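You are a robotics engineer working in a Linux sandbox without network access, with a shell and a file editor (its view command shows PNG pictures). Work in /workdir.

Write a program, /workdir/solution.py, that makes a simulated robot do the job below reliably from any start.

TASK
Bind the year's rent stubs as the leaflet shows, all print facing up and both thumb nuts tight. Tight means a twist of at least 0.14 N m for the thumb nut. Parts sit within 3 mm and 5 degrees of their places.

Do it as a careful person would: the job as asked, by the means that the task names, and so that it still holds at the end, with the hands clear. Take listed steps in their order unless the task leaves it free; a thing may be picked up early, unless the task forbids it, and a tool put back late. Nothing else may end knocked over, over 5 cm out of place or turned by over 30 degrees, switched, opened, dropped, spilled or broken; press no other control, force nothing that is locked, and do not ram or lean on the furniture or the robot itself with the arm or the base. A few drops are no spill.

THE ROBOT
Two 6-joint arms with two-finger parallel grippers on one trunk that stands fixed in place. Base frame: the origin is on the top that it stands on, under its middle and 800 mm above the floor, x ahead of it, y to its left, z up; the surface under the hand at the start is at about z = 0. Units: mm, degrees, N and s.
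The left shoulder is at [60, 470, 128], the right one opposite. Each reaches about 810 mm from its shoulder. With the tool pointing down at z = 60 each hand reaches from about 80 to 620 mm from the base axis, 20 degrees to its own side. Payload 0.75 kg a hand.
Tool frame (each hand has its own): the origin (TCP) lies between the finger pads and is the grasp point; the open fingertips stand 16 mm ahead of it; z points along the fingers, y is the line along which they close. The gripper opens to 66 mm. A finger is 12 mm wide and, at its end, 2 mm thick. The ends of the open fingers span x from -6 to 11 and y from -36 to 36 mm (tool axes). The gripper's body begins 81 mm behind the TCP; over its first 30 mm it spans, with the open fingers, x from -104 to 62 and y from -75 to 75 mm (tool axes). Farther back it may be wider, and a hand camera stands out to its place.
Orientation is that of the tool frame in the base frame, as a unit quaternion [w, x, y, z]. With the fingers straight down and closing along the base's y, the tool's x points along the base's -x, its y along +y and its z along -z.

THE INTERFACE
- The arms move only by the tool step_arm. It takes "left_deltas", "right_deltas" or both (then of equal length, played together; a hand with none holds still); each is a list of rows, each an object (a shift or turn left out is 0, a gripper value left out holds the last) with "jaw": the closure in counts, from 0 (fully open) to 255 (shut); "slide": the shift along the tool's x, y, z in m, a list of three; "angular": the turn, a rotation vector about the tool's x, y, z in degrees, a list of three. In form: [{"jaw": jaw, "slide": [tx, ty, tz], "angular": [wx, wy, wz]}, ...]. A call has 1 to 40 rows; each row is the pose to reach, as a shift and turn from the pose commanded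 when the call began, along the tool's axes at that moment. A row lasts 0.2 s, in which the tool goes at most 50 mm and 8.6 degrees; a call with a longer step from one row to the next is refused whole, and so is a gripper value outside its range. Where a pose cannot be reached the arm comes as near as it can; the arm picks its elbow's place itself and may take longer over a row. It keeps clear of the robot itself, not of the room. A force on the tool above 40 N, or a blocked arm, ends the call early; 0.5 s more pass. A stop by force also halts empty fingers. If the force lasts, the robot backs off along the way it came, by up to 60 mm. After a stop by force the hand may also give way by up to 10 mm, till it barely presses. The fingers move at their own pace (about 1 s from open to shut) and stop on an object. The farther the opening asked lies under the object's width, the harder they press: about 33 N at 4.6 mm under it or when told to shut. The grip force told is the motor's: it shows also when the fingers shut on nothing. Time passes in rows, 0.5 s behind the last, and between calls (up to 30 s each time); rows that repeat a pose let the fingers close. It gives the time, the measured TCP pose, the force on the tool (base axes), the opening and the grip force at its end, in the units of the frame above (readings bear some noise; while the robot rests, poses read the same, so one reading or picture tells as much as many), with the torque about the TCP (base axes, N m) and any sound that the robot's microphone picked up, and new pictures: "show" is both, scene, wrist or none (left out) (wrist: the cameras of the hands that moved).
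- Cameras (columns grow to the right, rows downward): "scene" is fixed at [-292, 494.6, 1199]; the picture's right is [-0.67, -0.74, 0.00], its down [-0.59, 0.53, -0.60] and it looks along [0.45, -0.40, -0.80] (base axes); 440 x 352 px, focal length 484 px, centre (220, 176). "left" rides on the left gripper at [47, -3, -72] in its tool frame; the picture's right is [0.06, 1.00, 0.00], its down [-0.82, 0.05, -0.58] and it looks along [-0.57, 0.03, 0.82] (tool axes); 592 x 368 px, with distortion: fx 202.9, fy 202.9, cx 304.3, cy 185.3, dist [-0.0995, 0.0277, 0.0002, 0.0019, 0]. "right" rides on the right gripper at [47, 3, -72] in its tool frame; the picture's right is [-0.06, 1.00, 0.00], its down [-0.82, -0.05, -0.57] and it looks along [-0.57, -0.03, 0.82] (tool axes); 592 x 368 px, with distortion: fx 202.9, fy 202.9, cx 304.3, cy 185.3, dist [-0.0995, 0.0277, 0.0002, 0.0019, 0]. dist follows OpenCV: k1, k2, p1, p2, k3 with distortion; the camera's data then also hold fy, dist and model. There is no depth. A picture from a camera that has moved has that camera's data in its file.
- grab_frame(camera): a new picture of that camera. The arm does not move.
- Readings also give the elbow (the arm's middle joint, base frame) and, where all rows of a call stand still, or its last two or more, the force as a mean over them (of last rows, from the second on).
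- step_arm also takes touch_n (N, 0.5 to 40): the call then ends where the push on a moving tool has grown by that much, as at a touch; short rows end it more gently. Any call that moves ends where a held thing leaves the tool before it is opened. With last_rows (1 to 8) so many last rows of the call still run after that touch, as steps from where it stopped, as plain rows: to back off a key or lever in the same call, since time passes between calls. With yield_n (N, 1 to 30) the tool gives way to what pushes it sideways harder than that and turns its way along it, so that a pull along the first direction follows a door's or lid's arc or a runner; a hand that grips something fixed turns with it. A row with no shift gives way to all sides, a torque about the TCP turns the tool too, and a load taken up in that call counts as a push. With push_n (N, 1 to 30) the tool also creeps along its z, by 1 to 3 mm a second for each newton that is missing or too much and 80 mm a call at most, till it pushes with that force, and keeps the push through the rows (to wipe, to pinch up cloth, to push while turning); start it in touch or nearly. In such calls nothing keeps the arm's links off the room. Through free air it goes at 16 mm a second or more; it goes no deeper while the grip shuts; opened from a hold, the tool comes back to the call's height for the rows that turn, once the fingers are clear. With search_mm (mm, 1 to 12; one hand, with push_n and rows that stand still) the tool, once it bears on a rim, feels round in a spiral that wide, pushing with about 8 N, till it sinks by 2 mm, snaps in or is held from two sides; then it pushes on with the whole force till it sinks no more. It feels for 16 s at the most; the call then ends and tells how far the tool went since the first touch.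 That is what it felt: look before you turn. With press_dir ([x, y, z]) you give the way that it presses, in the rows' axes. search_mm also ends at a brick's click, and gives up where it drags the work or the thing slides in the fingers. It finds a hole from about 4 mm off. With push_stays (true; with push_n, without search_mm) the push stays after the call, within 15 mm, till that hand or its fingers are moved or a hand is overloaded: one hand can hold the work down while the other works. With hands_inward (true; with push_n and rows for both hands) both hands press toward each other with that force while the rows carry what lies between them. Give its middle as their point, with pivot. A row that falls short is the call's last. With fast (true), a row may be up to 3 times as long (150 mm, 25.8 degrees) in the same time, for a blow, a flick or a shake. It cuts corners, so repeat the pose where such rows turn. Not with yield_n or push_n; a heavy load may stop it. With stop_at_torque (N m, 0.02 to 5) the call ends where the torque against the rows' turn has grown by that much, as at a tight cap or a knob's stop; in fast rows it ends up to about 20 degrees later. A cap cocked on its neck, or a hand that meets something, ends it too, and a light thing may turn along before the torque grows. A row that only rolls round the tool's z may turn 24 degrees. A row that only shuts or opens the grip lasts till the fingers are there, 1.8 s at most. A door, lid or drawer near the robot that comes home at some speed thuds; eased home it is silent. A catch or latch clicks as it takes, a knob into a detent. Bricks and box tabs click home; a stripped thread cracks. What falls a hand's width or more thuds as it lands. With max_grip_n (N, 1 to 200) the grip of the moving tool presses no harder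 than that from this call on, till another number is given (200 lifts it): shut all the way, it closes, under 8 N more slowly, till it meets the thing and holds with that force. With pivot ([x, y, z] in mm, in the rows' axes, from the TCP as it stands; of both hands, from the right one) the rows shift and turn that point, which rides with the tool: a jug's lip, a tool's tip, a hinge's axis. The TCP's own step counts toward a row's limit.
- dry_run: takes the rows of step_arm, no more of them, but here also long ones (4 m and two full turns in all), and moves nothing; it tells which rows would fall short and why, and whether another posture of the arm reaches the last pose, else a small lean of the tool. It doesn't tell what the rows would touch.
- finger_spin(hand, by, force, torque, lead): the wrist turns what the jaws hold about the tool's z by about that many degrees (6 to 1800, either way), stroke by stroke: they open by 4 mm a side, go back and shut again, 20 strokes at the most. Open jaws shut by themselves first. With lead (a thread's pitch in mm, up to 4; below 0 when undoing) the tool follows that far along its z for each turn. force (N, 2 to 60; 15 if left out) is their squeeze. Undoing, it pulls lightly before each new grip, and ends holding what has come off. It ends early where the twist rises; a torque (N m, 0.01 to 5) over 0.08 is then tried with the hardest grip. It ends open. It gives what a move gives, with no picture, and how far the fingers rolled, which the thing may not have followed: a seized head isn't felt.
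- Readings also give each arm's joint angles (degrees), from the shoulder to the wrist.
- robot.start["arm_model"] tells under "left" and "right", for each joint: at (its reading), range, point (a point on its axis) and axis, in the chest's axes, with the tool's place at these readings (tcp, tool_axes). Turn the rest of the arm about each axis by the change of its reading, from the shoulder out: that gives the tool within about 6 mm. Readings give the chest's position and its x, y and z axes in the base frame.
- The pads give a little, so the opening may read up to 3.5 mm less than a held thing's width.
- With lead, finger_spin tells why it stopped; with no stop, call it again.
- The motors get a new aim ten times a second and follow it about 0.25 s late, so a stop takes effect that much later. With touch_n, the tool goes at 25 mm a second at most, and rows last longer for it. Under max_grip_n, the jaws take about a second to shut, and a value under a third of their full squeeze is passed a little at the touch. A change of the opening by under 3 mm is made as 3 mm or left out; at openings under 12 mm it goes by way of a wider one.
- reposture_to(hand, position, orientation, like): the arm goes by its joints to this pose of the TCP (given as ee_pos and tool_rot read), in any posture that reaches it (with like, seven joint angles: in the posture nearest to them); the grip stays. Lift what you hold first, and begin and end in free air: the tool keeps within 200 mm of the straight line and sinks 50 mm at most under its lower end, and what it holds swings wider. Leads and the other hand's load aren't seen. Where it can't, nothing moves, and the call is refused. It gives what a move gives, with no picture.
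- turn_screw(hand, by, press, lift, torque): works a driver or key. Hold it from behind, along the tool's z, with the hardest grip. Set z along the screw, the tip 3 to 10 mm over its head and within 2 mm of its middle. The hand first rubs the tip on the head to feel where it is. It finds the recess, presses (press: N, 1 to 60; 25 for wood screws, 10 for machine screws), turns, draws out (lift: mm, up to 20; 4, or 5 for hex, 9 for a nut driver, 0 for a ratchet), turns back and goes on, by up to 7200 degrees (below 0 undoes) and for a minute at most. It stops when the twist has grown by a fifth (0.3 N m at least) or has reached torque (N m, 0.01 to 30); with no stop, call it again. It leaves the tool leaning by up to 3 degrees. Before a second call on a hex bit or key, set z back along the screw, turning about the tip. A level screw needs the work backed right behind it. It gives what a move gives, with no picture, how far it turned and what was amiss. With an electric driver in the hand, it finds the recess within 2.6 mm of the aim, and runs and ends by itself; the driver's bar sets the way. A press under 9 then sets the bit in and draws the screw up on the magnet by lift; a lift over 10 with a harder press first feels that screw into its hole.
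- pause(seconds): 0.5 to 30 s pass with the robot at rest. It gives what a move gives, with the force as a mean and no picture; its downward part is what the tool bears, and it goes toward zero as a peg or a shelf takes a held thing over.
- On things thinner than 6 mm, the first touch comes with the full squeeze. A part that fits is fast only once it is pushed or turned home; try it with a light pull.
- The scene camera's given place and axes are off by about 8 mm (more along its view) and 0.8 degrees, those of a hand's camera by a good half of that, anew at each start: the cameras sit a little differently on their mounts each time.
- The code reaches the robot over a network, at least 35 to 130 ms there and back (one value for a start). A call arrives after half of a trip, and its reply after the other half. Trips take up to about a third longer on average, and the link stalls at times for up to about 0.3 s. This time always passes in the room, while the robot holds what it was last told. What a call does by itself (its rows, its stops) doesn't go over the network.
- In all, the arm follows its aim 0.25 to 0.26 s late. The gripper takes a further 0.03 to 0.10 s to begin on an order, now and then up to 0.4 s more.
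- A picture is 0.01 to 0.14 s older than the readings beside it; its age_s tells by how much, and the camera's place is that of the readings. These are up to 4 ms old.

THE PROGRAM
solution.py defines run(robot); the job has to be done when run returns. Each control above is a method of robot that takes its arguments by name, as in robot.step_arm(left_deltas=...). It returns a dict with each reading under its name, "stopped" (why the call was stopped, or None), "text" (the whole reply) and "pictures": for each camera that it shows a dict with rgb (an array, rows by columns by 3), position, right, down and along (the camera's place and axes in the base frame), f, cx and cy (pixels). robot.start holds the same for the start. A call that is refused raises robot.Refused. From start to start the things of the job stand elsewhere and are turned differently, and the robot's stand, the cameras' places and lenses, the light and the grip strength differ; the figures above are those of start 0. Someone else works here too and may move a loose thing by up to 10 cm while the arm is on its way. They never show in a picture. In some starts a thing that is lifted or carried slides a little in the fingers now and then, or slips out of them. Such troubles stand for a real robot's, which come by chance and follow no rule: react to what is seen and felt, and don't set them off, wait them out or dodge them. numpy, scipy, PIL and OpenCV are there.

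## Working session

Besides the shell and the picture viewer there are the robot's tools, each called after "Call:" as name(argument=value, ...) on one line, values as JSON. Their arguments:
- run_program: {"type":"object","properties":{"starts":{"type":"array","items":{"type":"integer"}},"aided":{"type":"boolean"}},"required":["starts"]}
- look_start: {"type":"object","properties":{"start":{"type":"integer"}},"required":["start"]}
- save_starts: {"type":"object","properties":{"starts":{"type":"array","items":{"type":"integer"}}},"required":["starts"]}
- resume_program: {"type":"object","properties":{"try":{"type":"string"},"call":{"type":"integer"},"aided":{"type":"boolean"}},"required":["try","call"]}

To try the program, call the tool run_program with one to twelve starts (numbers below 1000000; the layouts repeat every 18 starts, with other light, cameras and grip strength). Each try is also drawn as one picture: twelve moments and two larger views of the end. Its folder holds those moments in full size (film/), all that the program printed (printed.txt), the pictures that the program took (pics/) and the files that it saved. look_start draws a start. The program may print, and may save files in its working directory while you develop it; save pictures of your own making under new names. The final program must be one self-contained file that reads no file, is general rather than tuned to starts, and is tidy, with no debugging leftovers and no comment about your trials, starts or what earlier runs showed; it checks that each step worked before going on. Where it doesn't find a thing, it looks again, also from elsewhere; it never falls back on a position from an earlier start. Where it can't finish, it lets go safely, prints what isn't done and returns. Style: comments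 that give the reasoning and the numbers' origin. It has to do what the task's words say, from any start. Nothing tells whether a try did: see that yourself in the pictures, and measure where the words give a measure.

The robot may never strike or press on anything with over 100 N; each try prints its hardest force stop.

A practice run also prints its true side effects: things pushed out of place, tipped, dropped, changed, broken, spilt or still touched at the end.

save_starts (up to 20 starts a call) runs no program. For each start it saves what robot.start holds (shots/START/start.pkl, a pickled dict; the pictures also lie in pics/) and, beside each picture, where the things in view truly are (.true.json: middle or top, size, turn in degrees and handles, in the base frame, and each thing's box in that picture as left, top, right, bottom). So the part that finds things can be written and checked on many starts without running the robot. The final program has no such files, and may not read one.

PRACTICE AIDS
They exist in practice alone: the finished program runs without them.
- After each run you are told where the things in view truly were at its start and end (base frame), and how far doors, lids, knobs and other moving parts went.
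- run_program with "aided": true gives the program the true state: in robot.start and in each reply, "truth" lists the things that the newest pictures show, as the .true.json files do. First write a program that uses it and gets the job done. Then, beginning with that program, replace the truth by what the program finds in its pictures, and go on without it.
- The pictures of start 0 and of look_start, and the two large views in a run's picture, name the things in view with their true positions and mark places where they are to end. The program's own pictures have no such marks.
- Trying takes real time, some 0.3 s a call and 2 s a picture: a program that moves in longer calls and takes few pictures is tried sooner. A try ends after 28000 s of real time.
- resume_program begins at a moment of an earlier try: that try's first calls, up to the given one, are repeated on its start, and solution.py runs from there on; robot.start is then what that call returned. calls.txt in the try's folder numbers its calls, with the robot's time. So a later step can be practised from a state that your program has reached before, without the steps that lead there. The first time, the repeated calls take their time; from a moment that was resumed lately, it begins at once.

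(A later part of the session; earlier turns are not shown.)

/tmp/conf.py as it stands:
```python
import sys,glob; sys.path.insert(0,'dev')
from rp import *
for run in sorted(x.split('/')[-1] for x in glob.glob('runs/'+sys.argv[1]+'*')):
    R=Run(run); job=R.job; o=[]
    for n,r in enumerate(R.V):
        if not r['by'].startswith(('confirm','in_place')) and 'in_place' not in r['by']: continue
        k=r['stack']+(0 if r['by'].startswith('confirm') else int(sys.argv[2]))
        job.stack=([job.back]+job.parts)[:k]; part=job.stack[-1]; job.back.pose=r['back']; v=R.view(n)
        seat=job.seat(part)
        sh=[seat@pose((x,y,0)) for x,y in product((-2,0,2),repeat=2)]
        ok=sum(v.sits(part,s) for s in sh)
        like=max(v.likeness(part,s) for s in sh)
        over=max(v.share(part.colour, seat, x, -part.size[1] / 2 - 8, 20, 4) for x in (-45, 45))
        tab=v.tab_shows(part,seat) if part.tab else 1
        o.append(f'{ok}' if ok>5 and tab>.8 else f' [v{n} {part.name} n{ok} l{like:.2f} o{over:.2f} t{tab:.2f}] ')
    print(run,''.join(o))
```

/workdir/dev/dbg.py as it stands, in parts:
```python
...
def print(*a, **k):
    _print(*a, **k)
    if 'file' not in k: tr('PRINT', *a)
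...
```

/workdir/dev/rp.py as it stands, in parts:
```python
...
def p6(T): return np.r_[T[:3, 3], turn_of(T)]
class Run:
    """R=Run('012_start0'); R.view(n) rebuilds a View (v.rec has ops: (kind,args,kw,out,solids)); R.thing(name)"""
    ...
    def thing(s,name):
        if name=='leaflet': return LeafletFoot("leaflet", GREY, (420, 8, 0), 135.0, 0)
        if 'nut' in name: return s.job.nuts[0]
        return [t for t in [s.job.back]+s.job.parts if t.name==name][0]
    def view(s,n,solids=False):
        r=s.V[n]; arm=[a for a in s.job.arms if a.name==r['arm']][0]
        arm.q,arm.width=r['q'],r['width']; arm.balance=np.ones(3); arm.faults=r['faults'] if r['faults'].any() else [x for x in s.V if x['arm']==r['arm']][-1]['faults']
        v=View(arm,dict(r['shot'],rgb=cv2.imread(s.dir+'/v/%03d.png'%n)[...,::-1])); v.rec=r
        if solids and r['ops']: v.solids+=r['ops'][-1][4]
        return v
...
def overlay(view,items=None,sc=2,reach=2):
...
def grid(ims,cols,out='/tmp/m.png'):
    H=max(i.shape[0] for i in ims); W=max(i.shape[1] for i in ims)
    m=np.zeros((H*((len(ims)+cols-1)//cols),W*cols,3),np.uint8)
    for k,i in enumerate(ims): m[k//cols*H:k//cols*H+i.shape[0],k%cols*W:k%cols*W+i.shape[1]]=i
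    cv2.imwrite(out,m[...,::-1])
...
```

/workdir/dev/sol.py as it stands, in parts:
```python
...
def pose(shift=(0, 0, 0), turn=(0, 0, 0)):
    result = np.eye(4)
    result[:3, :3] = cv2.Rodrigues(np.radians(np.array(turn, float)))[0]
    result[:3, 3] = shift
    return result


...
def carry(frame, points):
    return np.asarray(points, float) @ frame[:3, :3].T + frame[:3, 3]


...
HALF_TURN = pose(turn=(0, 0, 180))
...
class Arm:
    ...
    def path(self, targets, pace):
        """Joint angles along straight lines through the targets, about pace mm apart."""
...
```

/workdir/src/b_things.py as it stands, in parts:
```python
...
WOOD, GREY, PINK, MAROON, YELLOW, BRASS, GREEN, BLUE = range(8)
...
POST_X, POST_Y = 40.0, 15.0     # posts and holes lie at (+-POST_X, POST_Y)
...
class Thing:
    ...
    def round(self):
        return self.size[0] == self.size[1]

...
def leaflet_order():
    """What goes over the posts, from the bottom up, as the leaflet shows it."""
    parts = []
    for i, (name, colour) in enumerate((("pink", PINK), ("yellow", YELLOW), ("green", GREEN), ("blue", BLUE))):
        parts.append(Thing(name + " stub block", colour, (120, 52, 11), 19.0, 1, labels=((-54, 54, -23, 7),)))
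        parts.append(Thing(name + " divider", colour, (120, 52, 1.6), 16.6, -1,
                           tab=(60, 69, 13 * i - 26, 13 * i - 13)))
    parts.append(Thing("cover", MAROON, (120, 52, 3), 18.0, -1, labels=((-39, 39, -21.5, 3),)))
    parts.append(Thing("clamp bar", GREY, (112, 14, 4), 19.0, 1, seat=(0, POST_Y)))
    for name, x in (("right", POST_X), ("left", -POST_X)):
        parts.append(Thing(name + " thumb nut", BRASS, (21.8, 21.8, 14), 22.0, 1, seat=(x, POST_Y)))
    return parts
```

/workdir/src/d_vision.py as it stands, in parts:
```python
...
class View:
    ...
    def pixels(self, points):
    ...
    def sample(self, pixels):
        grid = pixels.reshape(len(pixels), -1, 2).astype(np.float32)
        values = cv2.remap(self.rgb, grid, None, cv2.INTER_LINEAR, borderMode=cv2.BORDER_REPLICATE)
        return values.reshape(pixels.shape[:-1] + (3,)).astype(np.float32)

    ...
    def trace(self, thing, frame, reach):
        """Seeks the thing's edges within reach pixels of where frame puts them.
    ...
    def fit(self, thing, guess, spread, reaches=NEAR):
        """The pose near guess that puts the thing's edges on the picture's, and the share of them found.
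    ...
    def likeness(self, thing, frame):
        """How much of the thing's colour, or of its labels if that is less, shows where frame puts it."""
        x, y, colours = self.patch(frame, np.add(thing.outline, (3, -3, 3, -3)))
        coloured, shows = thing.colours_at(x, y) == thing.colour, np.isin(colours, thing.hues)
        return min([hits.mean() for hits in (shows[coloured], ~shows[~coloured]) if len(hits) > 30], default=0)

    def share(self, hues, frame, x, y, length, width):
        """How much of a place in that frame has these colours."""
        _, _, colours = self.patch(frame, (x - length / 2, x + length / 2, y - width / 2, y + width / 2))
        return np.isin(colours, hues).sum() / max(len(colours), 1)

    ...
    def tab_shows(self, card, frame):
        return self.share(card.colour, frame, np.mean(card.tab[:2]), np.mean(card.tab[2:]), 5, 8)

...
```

```bash
cd /workdir && python /tmp/conf.py 031 1; python - <<'E'
import sys,glob; sys.path.insert(0,'dev')
from rp import *
# by_bar with wood counted; right_way_round check
for run in sorted(x.split('/')[-1] for x in glob.glob('runs/03[12]*')):
    R=Run(run); job=R.job; o=[]; bad=[]; nr=0
    for n,r in enumerate(R.V):
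        ops=r['ops']
        for i,(kind,a,k,out,sol_) in enumerate(ops):
            if kind=='fit' and a[0]=='clamp bar' and i and ops[i-1][0]=='search' and ops[i-1][1][0]=='cover':
                v=R.view(n); v.solids+=sol_
                f,s=v.fit(replace(job.bar,mirrors=(WOOD,)),*a[1:])
                o.append((n,ops[i-1][3][1],out[1],s,*p6(inv(a[1])@f)[[0,1,5]],*p6(inv(out[0])@f)[[0,1]]))
        if ops and r['by'].startswith('take') and 'divider' in ops[0][1][0] :
            fits=[x[3] for x in ops if x[0]=='fit']
            if fits and max(f[1] for f in fits)>.5:
                v=R.view(n); f=max(fits,key=lambda f:f[1])[0]; card=R.thing(ops[0][1][0]); nr+=1
                sc=[2*v.tab_shows(card,at)-sum(v.share(card.colour, at, x, y, 3.1, 3.1) for x, y, _ in card.holes) for at in (f,f@HALF_TURN)]
                if sc[0]-sc[1]<2: bad.append((n,np.round(sc,1)))
    o=np.array(o); print(run,len(o),nr,bad)
    for x in o:
        if x[1]<.35 or x[3]<.7 or abs(x[4:6]).max()>3 or abs(x[7:]).max()>.4: print('    ',x)
E
```

```text
031_start1 999999999999
031_start2 999999 [v68 blue stub block n0 l0.01 o0.33 t1.00]  [v69 blue stub block n0 l0.00 o0.24 t1.00] 999999
031_start3 999999999999
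031_start5 999999999 [v91 clamp bar n0 l0.64 o0.36 t1.00]  [v92 clamp bar n0 l0.64 o0.29 t1.00] 999
031_start6 999999999 [v83 clamp bar n0 l0.66 o0.21 t1.00]  [v84 clamp bar n0 l0.64 o0.26 t1.00]  [v92 clamp bar n0 l0.70 o0.00 t1.00]  [v93 clamp bar n0 l0.68 o0.05 t1.00] 9
031_start9 999999999999
031_start1 16 0 []
     [99.    0.37  0.69  0.69 -2.87 -0.11 -0.03 -0.04 -0.02]
     [102.     0.35   0.56   0.58  -4.82   0.21   2.85  -0.03   0.2 ]
     [105.     0.33   0.48   0.63  -4.95   0.3    2.68  -0.13   0.12]
     [108.     0.34   0.52   0.67  -4.04  -0.03   2.9   -0.05   0.08]
     [110.     0.36   0.65   0.6   -3.96   0.09   2.93  -0.05   0.18]
     [113.     0.36   0.74   0.72  -4.17  -0.53  -0.38  -0.    -0.03]
     [115.     0.35   0.63   0.56  -4.83   1.07   2.76  -0.01   0.16]
     [117.     0.34   0.77   0.71   2.56  -1.14  -0.18  -0.03   0.08]
     [119.     0.35   0.52   0.62  -4.91   0.71   2.67  -0.05   0.14]
031_start2 24 0 []
     [101.     0.36   0.96   0.98   4.07  -0.15   0.17  -0.     0.03]
     [103.     0.35   0.98   0.98   4.15  -1.5    0.01   0.04   0.01]
     [111.     0.32   0.85   0.85  -0.02  -1.64  -0.74   0.     0.05]
     [113.     0.33   0.97   1.     3.35  -0.24   0.12   0.02   0.08]
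     [115.     0.33   1.     1.     3.97  -1.42  -0.03   0.02   0.02]
     [117.     0.32   0.83   0.86   0.    -1.16   0.05   0.     0.07]
     [119.     0.32   0.84   0.84  -0.12  -2.5   -2.86   0.     0.03]
     [121.     0.31   0.78   0.81   0.    -0.96   0.18   0.     0.09]
     [123.     0.32   0.79   0.79   0.    -0.5    0.06   0.     0.08]
     [125.     0.32   0.76   0.79  -0.    -1.1   -0.01   0.     0.04]
     [127.     0.31   0.78   0.78   0.    -0.84   0.25   0.     0.19]
     [129.     0.32   0.82   0.82   0.    -0.42   0.27   0.     0.06]
     [135.     0.31   0.76   0.76   0.    -1.25   0.05   0.     0.08]
     [137.     0.32   0.97   1.     2.82  -0.11   0.14   0.07   0.1 ]
     [139.     0.33   0.79   0.83  -0.08  -1.6   -2.86   0.     0.04]
     [141.     0.32   0.78   0.82  -0.37  -3.47  -6.05   0.01   0.06]
     [143.     0.32   1.     1.     3.1   -0.86  -0.14   0.02   0.04]
     [145.     0.33   0.93   1.     4.06  -0.48   0.31   0.05   0.04]
031_start3 12 0 []
     [118.     0.35   0.94   0.97   2.13  -1.22  -0.95   0.03   0.05]
     [120.     0.37   0.97   0.97   4.05  -0.46  -0.22   0.03   0.02]
031_start5 16 0 []
     [138.     0.4    0.96   0.96   3.5   -0.19   1.12   0.03   0.02]
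     [140.     0.39   0.98   0.88  -1.1   -0.85  -0.12  -4.85  -0.03]
     [152.     0.38   0.81   0.95   0.78  -1.04  -0.24   0.79   0.09]
     [154.     0.36   0.81   0.95   2.37  -0.44   0.18   2.37   0.08]
     [156.     0.36   1.     0.95   0.05  -1.15  -0.03  -5.07  -0.03]
     [158.     0.37   1.     0.95  -1.8   -1.02  -0.08  -4.71   0.08]
031_start6 60 0 []
     [134.     0.31   0.     0.     0.     0.    -0.     0.     0.  ]
     [136.     0.29   0.     0.     0.     0.    -0.     0.     0.  ]
     [138.    0.3   0.    0.   -0.   -0.   -0.   -0.   -0. ]
     [140.     0.29   0.     0.     0.     0.    -0.     0.     0.  ]
     [142.    0.3   0.    0.    0.    0.   -0.    0.    0. ]
     [144.     0.31   0.     0.     0.     0.    -0.     0.     0.  ]
     [146.    0.3   0.    0.    0.    0.   -0.    0.    0. ]
     [148.     0.29   0.     0.    -0.     0.     0.    -0.     0.  ]
     [150.    0.3   0.    0.    0.    0.   -0.    0.    0. ]
     [152.     0.28   0.     0.    -0.     0.     0.    -0.     0.  ]
     [158.    0.3   0.    0.    0.    0.   -0.    0.    0. ]
     [160.     0.29   0.     0.    -0.    -0.    -0.    -0.    -0.  ]
     [162.    0.3   0.    0.   -0.   -0.   -0.   -0.   -0. ]
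     [164.    0.3   0.    0.   -0.   -0.   -0.   -0.   -0. ]
     [166.    0.3   0.    0.    0.    0.   -0.    0.    0. ]
     [168.     0.29   0.     0.     0.     0.    -0.     0.     0.  ]
     [170.    0.3   0.    0.    0.    0.   -0.    0.    0. ]
     [172.     0.31   0.     0.    -0.    -0.    -0.    -0.    -0.  ]
     [174.    0.3   0.    0.   -0.   -0.   -0.   -0.   -0. ]
     [176.     0.28   0.     0.     0.     0.    -0.     0.     0.  ]
     [182.     0.3    0.22   0.     0.     0.    -0.    -6.79  -2.83]
     [184.    0.3   0.    0.    0.    0.   -0.    0.    0. ]
     [186.    0.3   0.    0.    0.    0.   -0.    0.    0. ]
     [188.     0.29   0.     0.    -0.     0.     0.    -0.     0.  ]
     [190.     0.31   0.     0.     0.     0.    -0.     0.     0.  ]
     [192.    0.3   0.    0.    0.    0.   -0.    0.    0. ]
     [194.    0.3   0.    0.    0.    0.   -0.    0.    0. ]
     [196.     0.3    0.16   0.16   7.61   0.94  -2.86  -0.23   0.32]
     [198.     0.31   0.     0.     0.     0.    -0.     0.     0.  ]
     [200.     0.29   0.     0.14   7.62   1.1   -3.1    7.62   1.1 ]
     [206.     0.29   0.     0.    -0.    -0.    -0.    -0.    -0.  ]
     [208.    0.3   0.    0.   -0.   -0.   -0.   -0.   -0. ]
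     [210.     0.29   0.     0.     0.     0.    -0.     0.     0.  ]
     [212.    0.3   0.    0.   -0.   -0.   -0.   -0.   -0. ]
     [214.    0.3   0.    0.    0.    0.   -0.    0.    0. ]
     [216.     0.31   0.     0.     0.     0.    -0.     0.     0.  ]
     [218.    0.3   0.    0.    0.    0.   -0.    0.    0. ]
     [220.    0.3   0.    0.    0.    0.   -0.    0.    0. ]
     [222.     0.31   0.     0.    -0.    -0.    -0.    -0.    -0.  ]
     [224.    0.3   0.    0.    0.    0.   -0.    0.    0. ]
     [230.     0.3    0.2    0.     0.     0.    -0.    -8.61  -1.52]
     [232.    0.3   0.    0.   -0.    0.    0.   -0.    0. ]
     [234.     0.31   0.     0.     0.     0.    -0.     0.     0.  ]
     [236.    0.3   0.    0.    0.    0.   -0.    0.    0. ]
     [238.    0.3   0.    0.    0.    0.   -0.    0.    0. ]
     [240.    0.3   0.    0.    0.    0.   -0.    0.    0. ]
     [242.    0.3   0.    0.    0.    0.   -0.    0.    0. ]
     [244.    0.3   0.    0.    0.    0.   -0.    0.    0. ]
     [246.    0.3   0.    0.   -0.    0.    0.   -0.    0. ]
     [248.    0.3   0.    0.   -0.    0.    0.   -0.    0. ]
     [254.     0.29   0.     0.     0.     0.    -0.     0.     0.  ]
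     [256.     0.28   0.     0.     0.     0.    -0.     0.     0.  ]
     [258.    0.3   0.    0.    0.    0.   -0.    0.    0. ]
     [260.     0.28   0.     0.     0.     0.    -0.     0.     0.  ]
     [262.     0.3    0.18   0.     0.     0.    -0.    -6.59  -2.78]
     [264.    0.3   0.    0.   -0.    0.    0.   -0.    0. ]
     [266.    0.3   0.    0.    0.    0.   -0.    0.    0. ]
     [268.    0.3   0.    0.    0.    0.   -0.    0.    0. ]
     [270.    0.3   0.    0.    0.    0.   -0.    0.    0. ]
     [272.    0.3   0.    0.    0.    0.   -0.    0.    0. ]
031_start9 13 0 []
     [95.    0.33  0.78  0.56  3.85  0.42 -0.15  0.08 -0.02]
     [97.    0.34  0.75  0.6   3.5   0.25  0.06  0.12  0.  ]
     [99.    0.34  0.69  0.56  2.47  0.32 -0.16  0.06  0.07]
     [101.     0.34   0.73   0.58   2.91   0.42   0.17   0.12   0.06]
     [112.     0.3    0.97   0.88   0.04   0.69   2.41  -4.93   0.27]
     [114.     0.29   0.85   0.95   0.44  -0.93  -2.08   0.48   0.29]
     [116.     0.31   1.     0.95  -1.17  -0.26   0.09  -4.88   0.21]
032_start10 63 10 [(58, array([-2.,  0.])), (59, array([-2.,  0.]))]
     [139.     0.32   0.44   0.92   0.01  -0.74  -0.39   0.04   0.01]
     [148.     0.28   0.29   1.     2.11  -0.39  -0.27   0.05  -0.03]
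     [155.     0.27   0.29   1.     2.69  -2.24  -2.34   0.01  -0.14]
     [162.     0.27   0.29   1.     1.31  -1.88  -2.22   0.04  -0.05]
     [169.     0.28   0.29   1.     3.26  -2.32  -2.48   0.03  -0.63]
     [176.     0.28   0.     0.86  -0.23  -2.49  -5.31  -0.23  -2.49]
     [183.     0.27   0.35   1.     2.53  -2.13  -2.3    0.07  -0.14]
     [190.     0.28   0.45   1.     2.5   -2.36  -2.27   0.06   0.05]
     [193.     0.28   0.37   1.     0.81  -1.38  -0.14   0.03   0.12]
     [200.     0.27   0.37   1.     3.11  -2.42  -2.46   0.01  -0.13]
     [207.     0.28   0.39   1.     3.28  -2.2   -2.31   0.02  -0.09]
     [217.     0.28   0.38   1.     1.74  -1.75  -2.36   0.04   0.09]
     [224.     0.26   0.     1.     3.16  -2.15  -2.42   3.16  -2.15]
     [231.     0.28   0.3    1.     1.25  -2.01  -2.34   0.01   0.02]
     [238.     0.27   0.4    1.     3.11  -2.22  -2.36   0.03   0.11]
     [245.     0.27   0.34   1.     2.65  -2.22  -2.41   0.03   0.01]
     [252.     0.27   0.37   1.     3.35  -2.08  -2.42   0.07  -0.09]
     [259.     0.29   0.26   1.     1.33  -2.23  -2.39   0.04  -0.08]
     [266.     0.28   0.33   1.     1.15  -2.34  -2.46   0.03   0.02]
     [273.     0.27   0.33   0.97   2.51  -1.84  -2.43   0.04  -0.15]
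     [280.     0.28   0.35   1.     3.16  -2.25  -2.38   0.02   0.08]
     [290.     0.28   0.29   1.     3.02  -2.22  -2.43   0.11   0.15]
     [297.     0.27   0.37   1.     1.23  -2.07  -2.3    0.05   0.02]
     [304.     0.27   0.26   1.     3.21  -2.49  -2.59   0.05   0.02]
     [311.     0.28   0.41   1.     3.    -2.46  -2.41   0.07  -0.03]
     [313.     0.27   0.39   1.     3.87  -1.88  -3.07   0.02  -0.23]
     [320.     0.29   0.36   1.     1.61  -1.69  -2.45   0.05   0.04]
     [327.     0.28   0.35   1.     1.96  -1.78  -2.31   0.03  -0.03]
     [334.     0.28   0.33   1.     1.53  -1.9   -2.41   0.04  -0.06]
     [341.     0.28   0.33   1.     1.73  -1.87  -2.36   0.07  -0.1 ]
     [348.     0.28   0.35   1.     1.71  -2.    -2.39   0.07   0.01]
     [358.     0.27   0.37   1.     1.89  -1.76  -2.45   0.05   0.16]
     [365.     0.27   0.34   1.     3.36  -2.26  -2.47   0.02  -0.03]
     [372.     0.28   0.28   1.     2.59  -2.08  -2.41   0.03   0.11]
     [379.     0.28   0.37   1.     3.07  -2.5   -2.52   0.03   0.04]
     [386.     0.28   0.33   1.     2.73  -2.24  -2.43   0.01   0.01]
     [393.     0.27   0.     1.     2.86  -2.16  -2.4    2.86  -2.16]
     [400.     0.28   0.34   1.     2.96  -2.35  -2.45   0.06   0.06]
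     [407.     0.28   0.45   1.     3.02  -2.24  -2.35   0.02   0.15]
     [409.     0.29   0.33   1.     1.1   -0.78  -0.11   0.06   0.1 ]
     [416.     0.29   0.39   1.     1.7   -2.83  -2.45   0.02  -0.45]
     [426.     0.28   0.4    1.     0.36   1.23   3.41   0.08   0.13]
     [433.     0.28   0.38   1.     3.01  -2.31  -2.39   0.05  -0.08]
     [440.     0.27   0.34   1.     2.8   -2.49  -2.53   0.02  -0.01]
     [447.     0.27   0.3    1.     3.08  -2.3   -2.39   0.06   0.01]
     [454.     0.27   0.35   1.     3.17  -2.16  -2.46   0.07  -0.06]
     [461.     0.29   0.33   1.     1.17  -2.14  -2.58   0.07  -0.  ]
     [468.     0.3    0.42   1.     1.77  -1.74  -2.12   0.06   0.09]
     [470.     0.28   0.31   1.     3.07  -1.8   -3.42   0.03   0.04]
     [477.     0.3    0.31   1.     2.83  -1.6   -2.44   0.01   0.  ]
     [484.     0.29   0.31   1.     2.75  -1.73  -2.54   0.    -0.04]
     [494.     0.28   0.34   1.     2.92  -1.74  -2.43   0.06   0.07]
     [501.     0.29   0.33   1.     2.6   -1.77  -2.49   0.04   0.01]
     [508.     0.28   0.28   1.     2.28  -1.81  -2.45   0.05  -0.01]
     [515.     0.27   0.37   1.     2.83  -1.78  -2.46   0.03   0.08]
     [522.     0.29   0.33   1.     2.67  -1.56  -2.41   0.07   0.05]
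     [529.     0.28   0.38   1.     2.82  -1.71  -2.53   0.06  -0.01]
     [536.     0.3    0.53   1.     2.51  -1.86  -2.25   0.02  -0.06]
     [538.     0.3    0.38   1.     1.02  -0.94  -0.47   0.04   0.06]
     [545.     0.29   0.45   1.     3.15  -1.33  -2.49   0.03   0.04]
     [547.     0.29   0.39   1.     2.28  -0.64   0.17   0.04  -0.06]
     [557.     0.28   0.26   1.     2.79  -1.01  -2.08   0.04  -0.09]
     [564.     0.28   0.42   1.     2.66  -0.95  -2.17   0.06   0.13]
032_start11 1 23 [(124, array([-2.,  2.]))]
     [160.     0.35   0.96   0.96   4.01  -0.04   0.17   0.01   0.06]
032_start7 32 11 []
     [124.     0.69   1.     0.93   0.    -0.5    0.31   0.86   0.  ]
     [128.     0.36   0.72   0.85  -1.33  -1.61  -3.36  -4.38  -0.14]
     [130.     0.38   0.91   0.89  -1.8   -0.16   0.19  -4.27   0.01]
     [143.     0.37   0.87   0.89  -1.04  -1.37   0.72  -3.84  -0.01]
     [168.     0.36   0.72   0.95  -0.26  -0.29  -0.28  -3.7    0.01]
     [170.     0.31   0.7    0.94  -0.59  -0.39   0.1   -3.99  -0.17]
     [172.     0.33   0.62   0.94  -0.06  -0.91  -0.36  -4.05  -0.55]
     [174.     0.33   0.7    1.     2.7   -0.63  -0.66  -0.    -0.54]
     [176.     0.32   0.75   0.94  -0.84  -0.36  -0.28  -3.95  -0.12]
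     [178.     0.32   0.7    0.94  -0.12  -0.26  -0.26  -4.11  -0.24]
     [180.     0.33   0.67   1.     1.79  -1.24  -0.59  -0.05  -0.6 ]
     [183.     0.33   0.72   0.91   0.14  -0.33  -0.56  -3.89  -0.25]
     [185.     0.32   0.67   0.94  -1.09  -1.03   0.01  -3.87  -0.28]
     [193.     0.34   0.67   0.95  -0.46  -0.    -0.55  -3.85  -0.36]
     [217.     0.34   0.76   0.96   0.92  -2.78  -3.84  -3.27   0.08]
032_start8 6 22 [(109, array([-2.,  2.]))]
     [165.     0.35   0.96   0.94   2.33  -0.49   0.14   0.05   0.02]
     [167.     0.35   0.98   0.96   1.13  -0.73   0.03   0.03   0.02]
     [171.     0.35   0.98   0.96   2.71  -0.52   0.08   0.06   0.04]
     [180.     0.34   1.     1.     1.41  -1.47   0.17   0.05   0.04]
```

```bash
cd /workdir && cat > /tmp/bb.py <<'E'
import sys,glob; sys.path.insert(0,'dev')
from rp import *
for run in sorted(x.split('/')[-1] for x in glob.glob('runs/03[12]*')):
    R=Run(run); job=R.job; o=[]
    for n,r in enumerate(R.V):
        ops=r['ops']
        for i,(kind,a,k,out,sol_) in enumerate(ops):
            if kind=='fit' and a[0]=='clamp bar' and i and ops[i-1][0]=='search' and ops[i-1][1][0]=='cover' and len(o)<24:
                v=R.view(n); v.solids+=sol_
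                job.stack=([job.back]+job.parts)[:11]; job.back.pose=r['back']
                g=a[1]@pose((0,-POST_Y,0))
                f,s=v.fit(job.face,g,(4,4,float(sys.argv[1]),.1,.1,3),(10,5,2))
                o.append((n,bool(r['held']),out[1],s,*p6(inv(out[0])@f@pose((0,POST_Y,0)))[[0,1,2,5]],v.likeness(job.face,f)))
    o=np.array(o); print(run,len(o))
    for h in (1,0):
        x=o[o[:,1]==h]
        if len(x): print('   held' if h else '   free',len(x),'min',x[:,2:].min(0),'med',np.median(x[:,2:],0),'max',x[:,2:].max(0))
E
python /tmp/bb.py 0.05;  python /tmp/bb.py 3
```

```text
031_start1 16
   held 10 min [ 0.48  0.31 -6.32  0.37 -0.01 -0.57  0.82] med [ 0.64  0.42  2.69  0.8  -0.01 -0.27  0.86] max [ 0.97  0.58  2.78  1.41 -0.    0.96  0.96]
   free 6 min [ 0.97  0.38 -0.33  0.46 -0.01 -0.76  0.91] med [ 1.    0.46  0.42  0.58 -0.01 -0.37  0.93] max [ 1.    0.51  2.68  0.94 -0.    0.55  0.94]
031_start2 24
   held 18 min [ 0.76  0.32 -6.69  0.3  -0.01 -0.55  0.76] med [ 0.84  0.44 -1.63  0.67 -0.    0.41  0.82] max [ 1.    0.5   4.69  0.96 -0.    1.05  0.94]
   free 6 min [ 0.97  0.33 -3.46  0.96 -0.01 -0.81  0.87] med [ 1.    0.36 -2.2   1.11 -0.01 -0.52  0.88] max [ 1.    0.48 -0.64  1.81 -0.   -0.2   0.9 ]
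031_start3 12
   held 4 min [ 0.94  0.38 -6.93  0.15 -0.01  0.05  0.85] med [ 0.96  0.4   0.36  0.48 -0.01  0.58  0.95] max [ 0.97  0.44  0.38  0.98 -0.    1.06  0.99]
   free 8 min [ 1.    0.38 -2.65  0.15 -0.01 -0.01  0.9 ] med [ 1.    0.51  0.23  0.53 -0.01  0.25  0.94] max [ 1.    0.59  1.88  0.84 -0.    0.55  0.96]
031_start5 16
   held 8 min [ 0.81  0.35 -7.65  0.76 -0.   -0.4   0.77] med [ 0.96  0.43 -0.62  0.87 -0.   -0.07  0.79] max [1.   0.47 1.24 1.09 0.   0.61 0.83]
   free 8 min [ 0.86  0.28 -3.33  0.99 -0.02 -1.51  0.82] med [ 0.97  0.42  0.03  1.52 -0.01 -1.06  0.89] max [ 1.    0.44  3.82  1.93 -0.01  0.11  0.9 ]
031_start6 24
   held 24 min [  0.     0.26 -10.17  -2.41  -0.01  -1.21   0.59] med [ 0.    0.29 -2.09 -0.55 -0.    1.8   0.6 ] max [ 0.22  0.37 -0.22  4.59 -0.   13.76  0.62]
031_start9 13
   held 7 min [ 0.69  0.33 -8.22 -0.3  -0.01 -0.29  0.85] med [ 0.78  0.37 -2.25  0.07 -0.   -0.12  0.88] max [ 1.    0.4  -0.54  0.32  0.    0.6   0.98]
   free 6 min [ 0.97  0.46 -2.14 -0.07 -0.   -0.51  0.94] med [ 1.    0.51 -0.    0.09 -0.    0.32  0.96] max [ 1.    0.59  3.38  0.33 -0.    0.51  0.98]
032_start10 24
   held 24 min [ 0.    0.46 -1.56 -1.8  -0.   -4.47  0.82] med [ 0.33  0.54 -0.05  0.73 -0.    0.95  0.94] max [ 0.45  0.63  3.07  1.32 -0.    1.44  0.94]
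032_start11 1
   held 1 min [ 0.96  0.47 -5.42  0.54 -0.    0.39  0.84] med [ 0.96  0.47 -5.42  0.54 -0.    0.39  0.84] max [ 0.96  0.47 -5.42  0.54 -0.    0.39  0.84]
032_start7 24
   held 20 min [ 0.62  0.29 -7.41  0.29 -0.01 -0.91  0.76] med [ 0.74  0.35 -4.43  0.75 -0.   -0.26  0.84] max [0.94 0.51 2.59 1.23 0.   0.68 0.94]
   free 4 min [ 0.77  0.41 -0.59  0.38 -0.   -0.66  0.89] med [ 1.    0.42  0.34  0.69 -0.   -0.41  0.91] max [ 1.    0.49  3.13  0.83 -0.    0.18  0.93]
032_start8 6
   held 6 min [ 0.93  0.31 -0.02  0.84 -0.   -0.36  0.88] med [0.98 0.41 0.07 0.97 0.   0.35 0.89] max [1.   0.5  0.27 1.23 0.   0.66 0.9 ]
031_start1 16
   held 10 min [ 0.48  0.46 -6.81  0.16 -4.6  -0.6   0.81] med [ 0.64  0.53  2.75  0.49 -3.52 -0.47  0.85] max [ 0.97  0.68  2.81  0.7  -2.65  0.64  0.99]
   free 6 min [ 0.97  0.7   0.06 -0.24 -4.34 -0.61  0.94] med [ 1.    0.73  1.36 -0.13 -3.57 -0.23  0.95] max [ 1.    0.76  3.59  0.01 -3.29  0.29  0.98]
031_start2 24
   held 18 min [ 0.76  0.53 -7.38  0.07 -4.59 -0.35  0.78] med [ 0.84  0.57 -2.2   0.51 -4.1   0.36  0.85] max [ 1.    0.63  5.38  0.74 -3.77  0.66  0.95]
   free 6 min [ 0.97  0.61 -2.68  0.08 -4.17 -0.76  0.85] med [ 1.    0.69 -0.68  0.34 -3.72 -0.56  0.92] max [ 1.    0.77  1.98  0.47 -2.98 -0.48  0.96]
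031_start3 12
   held 4 min [ 0.94  0.48 -7.23 -0.24 -4.58  0.06  0.86] med [ 0.96  0.6   0.6   0.07 -3.11  0.46  0.93] max [ 0.97  0.68  0.63  0.38 -2.04  0.95  0.99]
   free 8 min [ 1.    0.57 -3.05 -0.32 -3.62  0.13  0.85] med [ 1.    0.65 -0.51 -0.14 -2.9   0.32  0.94] max [ 1.    0.81  2.04  0.04 -2.28  0.46  1.  ]
031_start5 16
   held 8 min [ 0.81  0.38 -8.21  0.72 -5.22 -0.74  0.77] med [ 0.96  0.48 -0.85  0.86 -4.35 -0.55  0.81] max [ 1.    0.59  1.04  1.17 -3.7  -0.3   0.83]
   free 8 min [ 0.86  0.62 -1.66  0.51 -5.1  -1.19  0.89] med [ 0.97  0.65  2.03  0.58 -4.   -1.03  0.93] max [ 1.    0.78  5.85  0.7  -3.01 -0.66  0.95]
031_start6 24
   held 24 min [  0.     0.31 -10.34  -2.96  -2.86  -1.37   0.59] med [ 0.    0.34 -2.2  -0.91 -1.74  1.65  0.6 ] max [ 0.22  0.39 -0.28  4.02 -0.63 13.21  0.61]
031_start9 13
   held 7 min [ 0.69  0.34 -8.64 -1.32 -4.83 -0.02  0.82] med [ 0.78  0.37 -2.95 -0.66 -3.12  0.18  0.9 ] max [ 1.    0.46 -0.56 -0.41 -1.67  0.73  0.99]
   free 6 min [ 0.97  0.56 -1.86 -1.38 -4.25 -0.47  0.91] med [ 1.    0.61  1.22 -0.9  -3.64  0.28  0.95] max [ 1.    0.7   4.01 -0.64 -3.23  0.32  0.99]
032_start10 24
   held 24 min [ 0.    0.51 -0.22 -2.35 -6.09 -5.19  0.95] med [ 0.33  0.61 -0.    0.61 -5.22  0.28  0.98] max [ 0.45  0.67  5.95  0.86 -3.63  0.64  0.99]
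032_start11 1
   held 1 min [ 0.96  0.5  -6.21  0.32 -3.51  0.16  0.85] med [ 0.96  0.5  -6.21  0.32 -3.51  0.16  0.85] max [ 0.96  0.5  -6.21  0.32 -3.51  0.16  0.85]
032_start7 24
   held 20 min [ 0.62  0.44 -7.77 -0.53 -5.3  -0.65  0.81] med [ 0.74  0.55 -1.64 -0.05 -3.89 -0.2   0.86] max [ 0.94  0.66  2.22  0.22 -2.94  0.13  0.97]
   free 4 min [ 0.77  0.66 -0.31 -0.33 -4.17 -0.73  0.89] med [ 1.    0.7   0.78 -0.22 -3.94 -0.51  0.95] max [ 1.    0.73  3.39 -0.19 -3.86 -0.45  0.96]
032_start8 6
   held 6 min [ 0.93  0.49 -0.36  0.92 -5.18  0.96  0.88] med [ 0.98  0.58 -0.29  1.01 -4.71  1.14  0.89] max [ 1.    0.61 -0.15  1.13 -4.59  1.17  0.91]
```

```bash
cd /workdir && cat > /tmp/bv.py <<'E'
import sys,glob; sys.path.insert(0,'dev')
from rp import *
ims=[]
for run,n in (('032_start11',160),('032_start7',128),('031_start2',111)):
    R=Run(run); job=R.job; r=R.V[n]
    kind,a,k,out,sol_=[o for o in r['ops'] if o[0]=='fit' and o[1][0]=='clamp bar'][0]
    v=R.view(n); v.solids+=sol_
    job.stack=([job.back]+job.parts)[:11]; job.back.pose=r['back']
    g=a[1]@pose((0,-POST_Y,0))
    f,s=v.fit(job.face,g,(4,4,3,.1,.1,3),(10,5,2))
    ims+=[overlay(v,[(job.bar,out[0])],3)[0:760,660:1060],overlay(v,[(job.face,f)],3)[0:760,660:1060]]
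grid(ims[:2]+ims[3:4]+ims[5:],4)
E
python /tmp/bv.py
```

```text
(no output)
```

View /tmp/m.png

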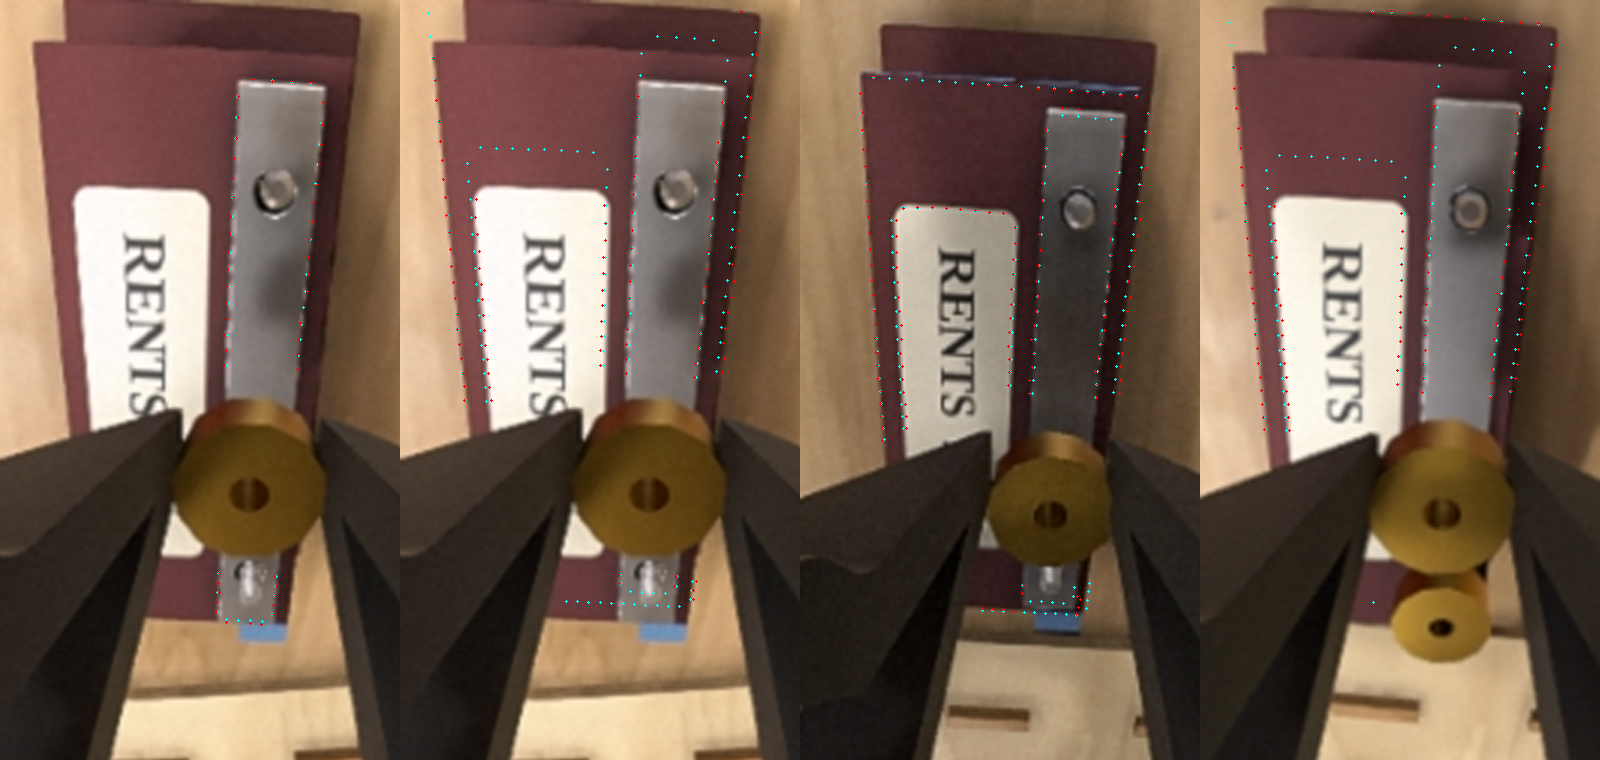

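```bash
cd /workdir && cat > /tmp/bb.py <<'E'
import sys,glob; sys.path.insert(0,'dev')
from rp import *
ims=[]
for run in sorted(x.split('/')[-1] for x in glob.glob('runs/03[12]*')+glob.glob('runs/028*')):
    R=Run(run); job=R.job; o=[]; pk=[]
    for n,r in enumerate(R.V):
        ops=r['ops']
        for i,(kind,a,k,out,sol_) in enumerate(ops):
            if kind=='fit' and a[0]=='clamp bar' and i and ops[i-1][0]=='search' and ops[i-1][1][0]=='cover' and len(o)<30 and run!='031_start6':
                v=R.view(n); v.solids+=sol_
                bar=replace(job.bar,mirrors=(WOOD,))
                f,s=v.fit(bar,a[1],(6,4,.05,.1,.1,3),(22,10,5,2))
                pts,found,_=v.trace(bar,f,2); e=abs(pts[:,0])>55.9
                o.append((n,bool(r['held']),s,np.isfinite(found[e,0]).sum(),*p6(inv(a[1])@f)[[0,1,5]]))
                if len(o)%4==1:
                    t=min(carry(f,[(40,0,11.6),(-40,0,11.6)]),key=lambda t:norm(t-v.camera[:3,3])); u=v.pixels(t)
                    im=cv2.resize(cv2.getRectSubPix(v.rgb,(41,41),tuple(u)),None,fx=3,fy=3,interpolation=cv2.INTER_CUBIC); cv2.drawMarker(im,(61,61),(0,255,0),cv2.MARKER_CROSS,7); ims.append(im)
            elif kind=='fit' and a[0]=='clamp bar' and out[1]>.5 and i and ops[i-1][0]=='search' and not pk and not r['held']:
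                v=R.view(n)
                def rb(rect):
                    x,y=np.mgrid[rect[0]:rect[1]:1.5,rect[2]:rect[3]:1.5]; c=np.log(v.sample(v.pixels(carry(out[0],np.stack([x,y,0*x],-1))))+2); return np.percentile(c[...,0]-c[...,2],(10,50,90))
                pk=[rb((-53,53,-5,5)),rb((-53,53,10,16)),rb((-53,53,-16,-10)),round(out[1],2)]
    o=np.array(o)
    if len(o): print(run,len(o),'min',o[:,2:].min(0),'max',o[:,2:].max(0))
    if pk: print('     pick',*pk)
grid(ims,12)
E
python /tmp/bb.py
```

```text
028_start13 11 min [ 0.    0.   -3.74 -1.26 -3.  ] max [1.   7.   6.12 2.78 5.95]
     pick [0.08 0.1  0.14] [0.46 0.53 0.72] [0.4  0.46 0.56] 1.0
028_start14 17 min [ 0.    0.   -0.02 -1.9  -0.49] max [1.   4.   4.61 1.26 3.4 ]
     pick [-0.02  0.    0.05] [0.36 0.41 0.63] [0.3  0.33 0.42] 0.99
028_start4 5 min [ 0.    0.   -0.01 -1.89 -0.2 ] max [1.   6.   3.55 0.11 0.67]
     pick [0.01 0.1  0.14] [0.41 0.47 0.71] [0.37 0.46 0.6 ] 1.0
031_start1 16 min [ 0.58  0.   -4.97 -1.78 -2.09] max [1.   4.   2.57 1.06 2.93]
     pick [-0.01  0.05  0.08] [0.38 0.43 0.65] [0.33 0.39 0.51] 0.98
031_start2 24 min [ 0.97  0.   -0.14 -4.05 -6.02] max [ 1.    7.    6.71 -0.1   0.71]
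     pick [0.01 0.04 0.09] [0.37 0.44 0.66] [0.32 0.37 0.48] 1.0
031_start3 12 min [ 0.94  0.   -0.03 -1.79 -0.95] max [1.   6.   4.06 0.33 0.77]
     pick [0.02 0.05 0.1 ] [0.41 0.47 0.73] [0.37 0.43 0.54] 0.99
031_start5 16 min [ 0.88  0.   -1.75 -1.28 -1.1 ] max [1.   6.   3.51 0.06 1.12]
     pick [0.01 0.05 0.1 ] [0.38 0.44 0.67] [0.34 0.42 0.54] 0.98
     pick [0.02 0.06 0.09] [0.39 0.45 0.68] [0.34 0.37 0.47] 1.0
031_start9 13 min [ 0.54  0.   -1.12 -1.1  -2.22] max [1.   4.   3.86 0.68 2.39]
     pick [0.   0.09 0.12] [0.35 0.45 0.66] [0.33 0.36 0.47] 1.0
032_start10 30 min [ 0.92  4.    0.01 -3.   -5.35] max [ 1.    6.    5.08 -0.37 -0.14]
     pick [0.12 0.14 0.18] [0.43 0.48 0.75] [0.37 0.42 0.52] 1.0
032_start11 1 min [ 0.96  6.    4.02 -0.04  0.17] max [ 0.96  6.    4.02 -0.04  0.17]
     pick [0.02 0.11 0.15] [0.39 0.46 0.7 ] [0.35 0.42 0.51] 1.0
032_start7 30 min [ 0.73  0.   -1.93 -2.79 -3.85] max [1.   7.   2.71 0.36 0.72]
     pick [0.02 0.05 0.08] [0.39 0.45 0.68] [0.36 0.42 0.6 ] 1.0
032_start8 6 min [ 0.91  4.    1.13 -1.47 -0.23] max [ 1.    7.    2.71 -0.49  0.16]
     pick [0.05 0.07 0.1 ] [0.41 0.48 0.72] [0.38 0.4  0.5 ] 1.0
```

View /tmp/m.png

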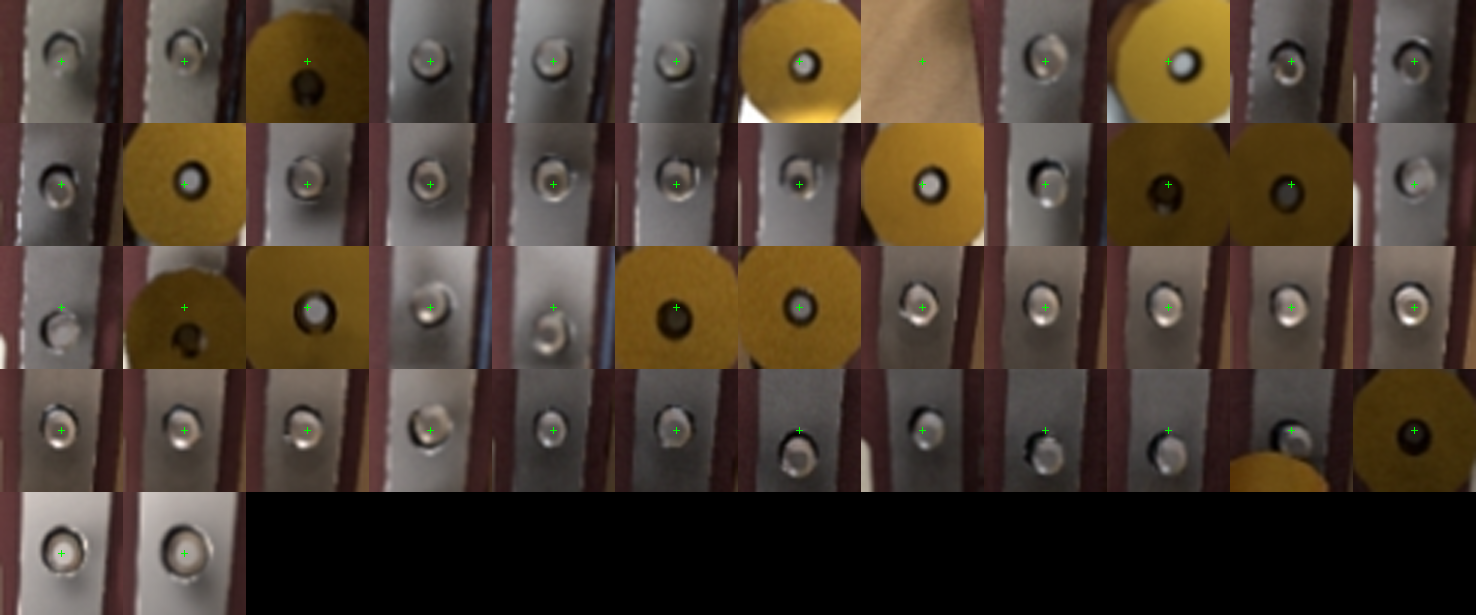

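```bash
cd /workdir && cat > /tmp/bb.py <<'E'
import sys,glob; sys.path.insert(0,'dev')
from rp import *
ims=[]
label=Thing('label',GREY,(78,24.5,0),0,0)
for run in sorted(x.split('/')[-1] for x in glob.glob('runs/03[12]*')+glob.glob('runs/028*')):
    R=Run(run); job=R.job; o=[]; pk=[]
    for n,r in enumerate(R.V):
        ops=r['ops']
        for i,(kind,a,k,out,sol_) in enumerate(ops):
            if kind=='fit' and a[0]=='clamp bar' and i and ops[i-1][0]=='search' and ops[i-1][1][0]=='cover' and len(o)<30 and run!='031_start6':
                v=R.view(n); v.solids+=sol_
                g=a[1]@pose((0,-24.25,-4))
                f,s=v.fit(label,g,(6,4,float(sys.argv[1]),.1,.1,3),(22,10,5,2))
                pts,found,_=v.trace(label,f,2); e=abs(pts[:,0])>38.9
                dz=p6(inv(g)@f)[2]
                f=f@pose((0,24.25,4))
                fb,sb=v.fit(replace(job.bar,mirrors=(WOOD,)),f,(1,1,.05,.1,.1,1),(4,2))
                if s>0: o.append((n,bool(r['held']),s,np.isfinite(found[e,0]).sum(),dz,*p6(inv(f)@fb)[[0,1,5]]))
                if len(o)%4==1:
                    t=min(carry(f,[(40,0,11.6),(-40,0,11.6)]),key=lambda t:norm(t-v.camera[:3,3])); u=v.pixels(t)
                    im=cv2.resize(cv2.getRectSubPix(v.rgb,(41,41),tuple(u)),None,fx=3,fy=3,interpolation=cv2.INTER_CUBIC); cv2.drawMarker(im,(61,61),(0,255,0),cv2.MARKER_CROSS,7); ims.append(im)
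    o=np.array(o)
    if len(o): print(run,len(o),'min',o[:,2:].min(0),'med',np.median(o[:,2:],0),'max',o[:,4:].max(0))
grid(ims,12)
E
python /tmp/bb.py 0.05; python /tmp/bb.py 2
```

```text
028_start13 10 min [ 0.48  7.   -0.   -0.67  0.45 -0.18] med [ 0.97  8.   -0.   -0.2   0.58  0.08] max [0.   0.   1.23 0.46]
028_start14 17 min [ 0.11  2.   -0.   -0.02  0.   -0.53] med [ 1.    8.   -0.    0.02  1.08 -0.04] max [0.   1.28 1.24 0.23]
028_start4 5 min [ 0.95  7.   -0.    0.   -1.08  0.  ] med [ 1.    8.   -0.    0.01 -0.87  0.21] max [0.   0.6  0.   0.54]
031_start1 16 min [ 1.    8.   -0.   -0.7  -0.93 -0.46] med [ 1.    8.   -0.    0.06 -0.72  0.1 ] max [ 0.    0.51 -0.07  0.39]
031_start2 24 min [ 0.98  8.   -0.01  0.   -1.14 -0.58] med [ 1.    8.   -0.    0.56 -0.93 -0.01] max [-0.    0.78 -0.62  0.52]
031_start3 12 min [ 1.    8.   -0.   -0.52 -0.49 -0.79] med [ 1.   12.   -0.   -0.   -0.13 -0.21] max [ 0.    0.    0.14 -0.1 ]
031_start5 16 min [ 0.96  8.   -0.   -0.57 -1.58  0.25] med [ 1.    9.5  -0.   -0.1  -1.37  0.45] max [ 0.    0.05 -0.91  0.79]
031_start9 13 min [ 1.    8.   -0.   -0.57  0.37 -0.56] med [ 1.    8.   -0.    0.    0.59 -0.15] max [0.   1.06 0.75 0.22]
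032_start10 30 min [ 1.    8.   -0.   -0.4  -1.15 -0.8 ] med [ 1.    8.   -0.   -0.17 -1.   -0.53] max [-0.   -0.03 -0.71 -0.38]
032_start11 1 min [ 1.    8.   -0.    0.04 -0.76 -0.19] med [ 1.    8.   -0.    0.04 -0.76 -0.19] max [-0.    0.04 -0.76 -0.19]
032_start7 30 min [ 0.82  8.   -0.   -1.71 -2.21 -0.5 ] med [ 1.    8.   -0.   -1.28 -0.37  0.11] max [ 0.    0.   -0.08  1.14]
032_start8 6 min [ 1.    8.   -0.    0.25 -1.68 -0.78] med [ 1.    8.   -0.    0.42 -1.64 -0.62] max [-0.    0.5  -1.47 -0.55]
028_start13 10 min [ 0.47  7.   -1.16 -0.84  0.67 -0.11] med [ 0.96  8.   -0.64 -0.3   0.73  0.13] max [-0.13  0.    1.29  0.48]
028_start14 17 min [ 0.07  1.   -0.86 -0.1  -0.   -0.56] med [ 1.    8.   -0.47 -0.    1.11  0.  ] max [0.77 1.26 1.28 0.22]
028_start4 5 min [ 1.    7.   -1.37  0.   -0.94  0.  ] med [ 1.    8.   -0.13  0.01 -0.75  0.21] max [ 0.34  0.38 -0.    0.54]
031_start1 16 min [ 1.    8.   -1.75 -0.99 -0.53 -0.31] med [ 1.    8.   -1.36  0.09 -0.36  0.07] max [ 0.05  0.54 -0.03  0.34]
031_start2 24 min [ 1.    8.   -1.54  0.   -0.79 -0.31] med [ 1.    8.   -1.33  0.3  -0.6   0.16] max [-0.19  0.48 -0.25  0.51]
031_start3 12 min [ 1.    8.   -1.39 -0.74 -0.18 -0.69] med [ 1.   12.   -0.37 -0.    0.04 -0.21] max [0.13 0.   0.19 0.03]
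031_start5 16 min [ 0.92  8.   -1.92 -0.85 -1.24  0.38] med [ 1.    9.5  -1.37 -0.3  -1.05  0.55] max [ 0.19  0.03 -0.75  0.73]
031_start9 13 min [ 1.    8.   -1.06 -0.73  0.47 -0.48] med [ 1.    8.   -0.5   0.    0.67 -0.12] max [0.18 0.95 0.88 0.22]
032_start10 30 min [ 1.    8.   -1.36 -0.46 -0.98 -0.69] med [ 1.    8.   -1.03 -0.36 -0.78 -0.45] max [-0.17 -0.2  -0.67 -0.36]
032_start11 1 min [ 1.    8.   -1.19 -0.19 -0.47 -0.06] med [ 1.    8.   -1.19 -0.19 -0.47 -0.06] max [-1.19 -0.19 -0.47 -0.06]
032_start7 30 min [ 0.82  8.   -1.92 -1.96 -1.79 -0.16] med [ 1.    8.   -1.5  -1.31 -0.09  0.26] max [0.33 0.57 0.23 1.11]
032_start8 6 min [ 1.    8.   -1.75 -0.02 -1.26 -0.65] med [ 1.    8.   -1.62  0.09 -1.14 -0.44] max [-1.27  0.16 -1.07 -0.36]
```

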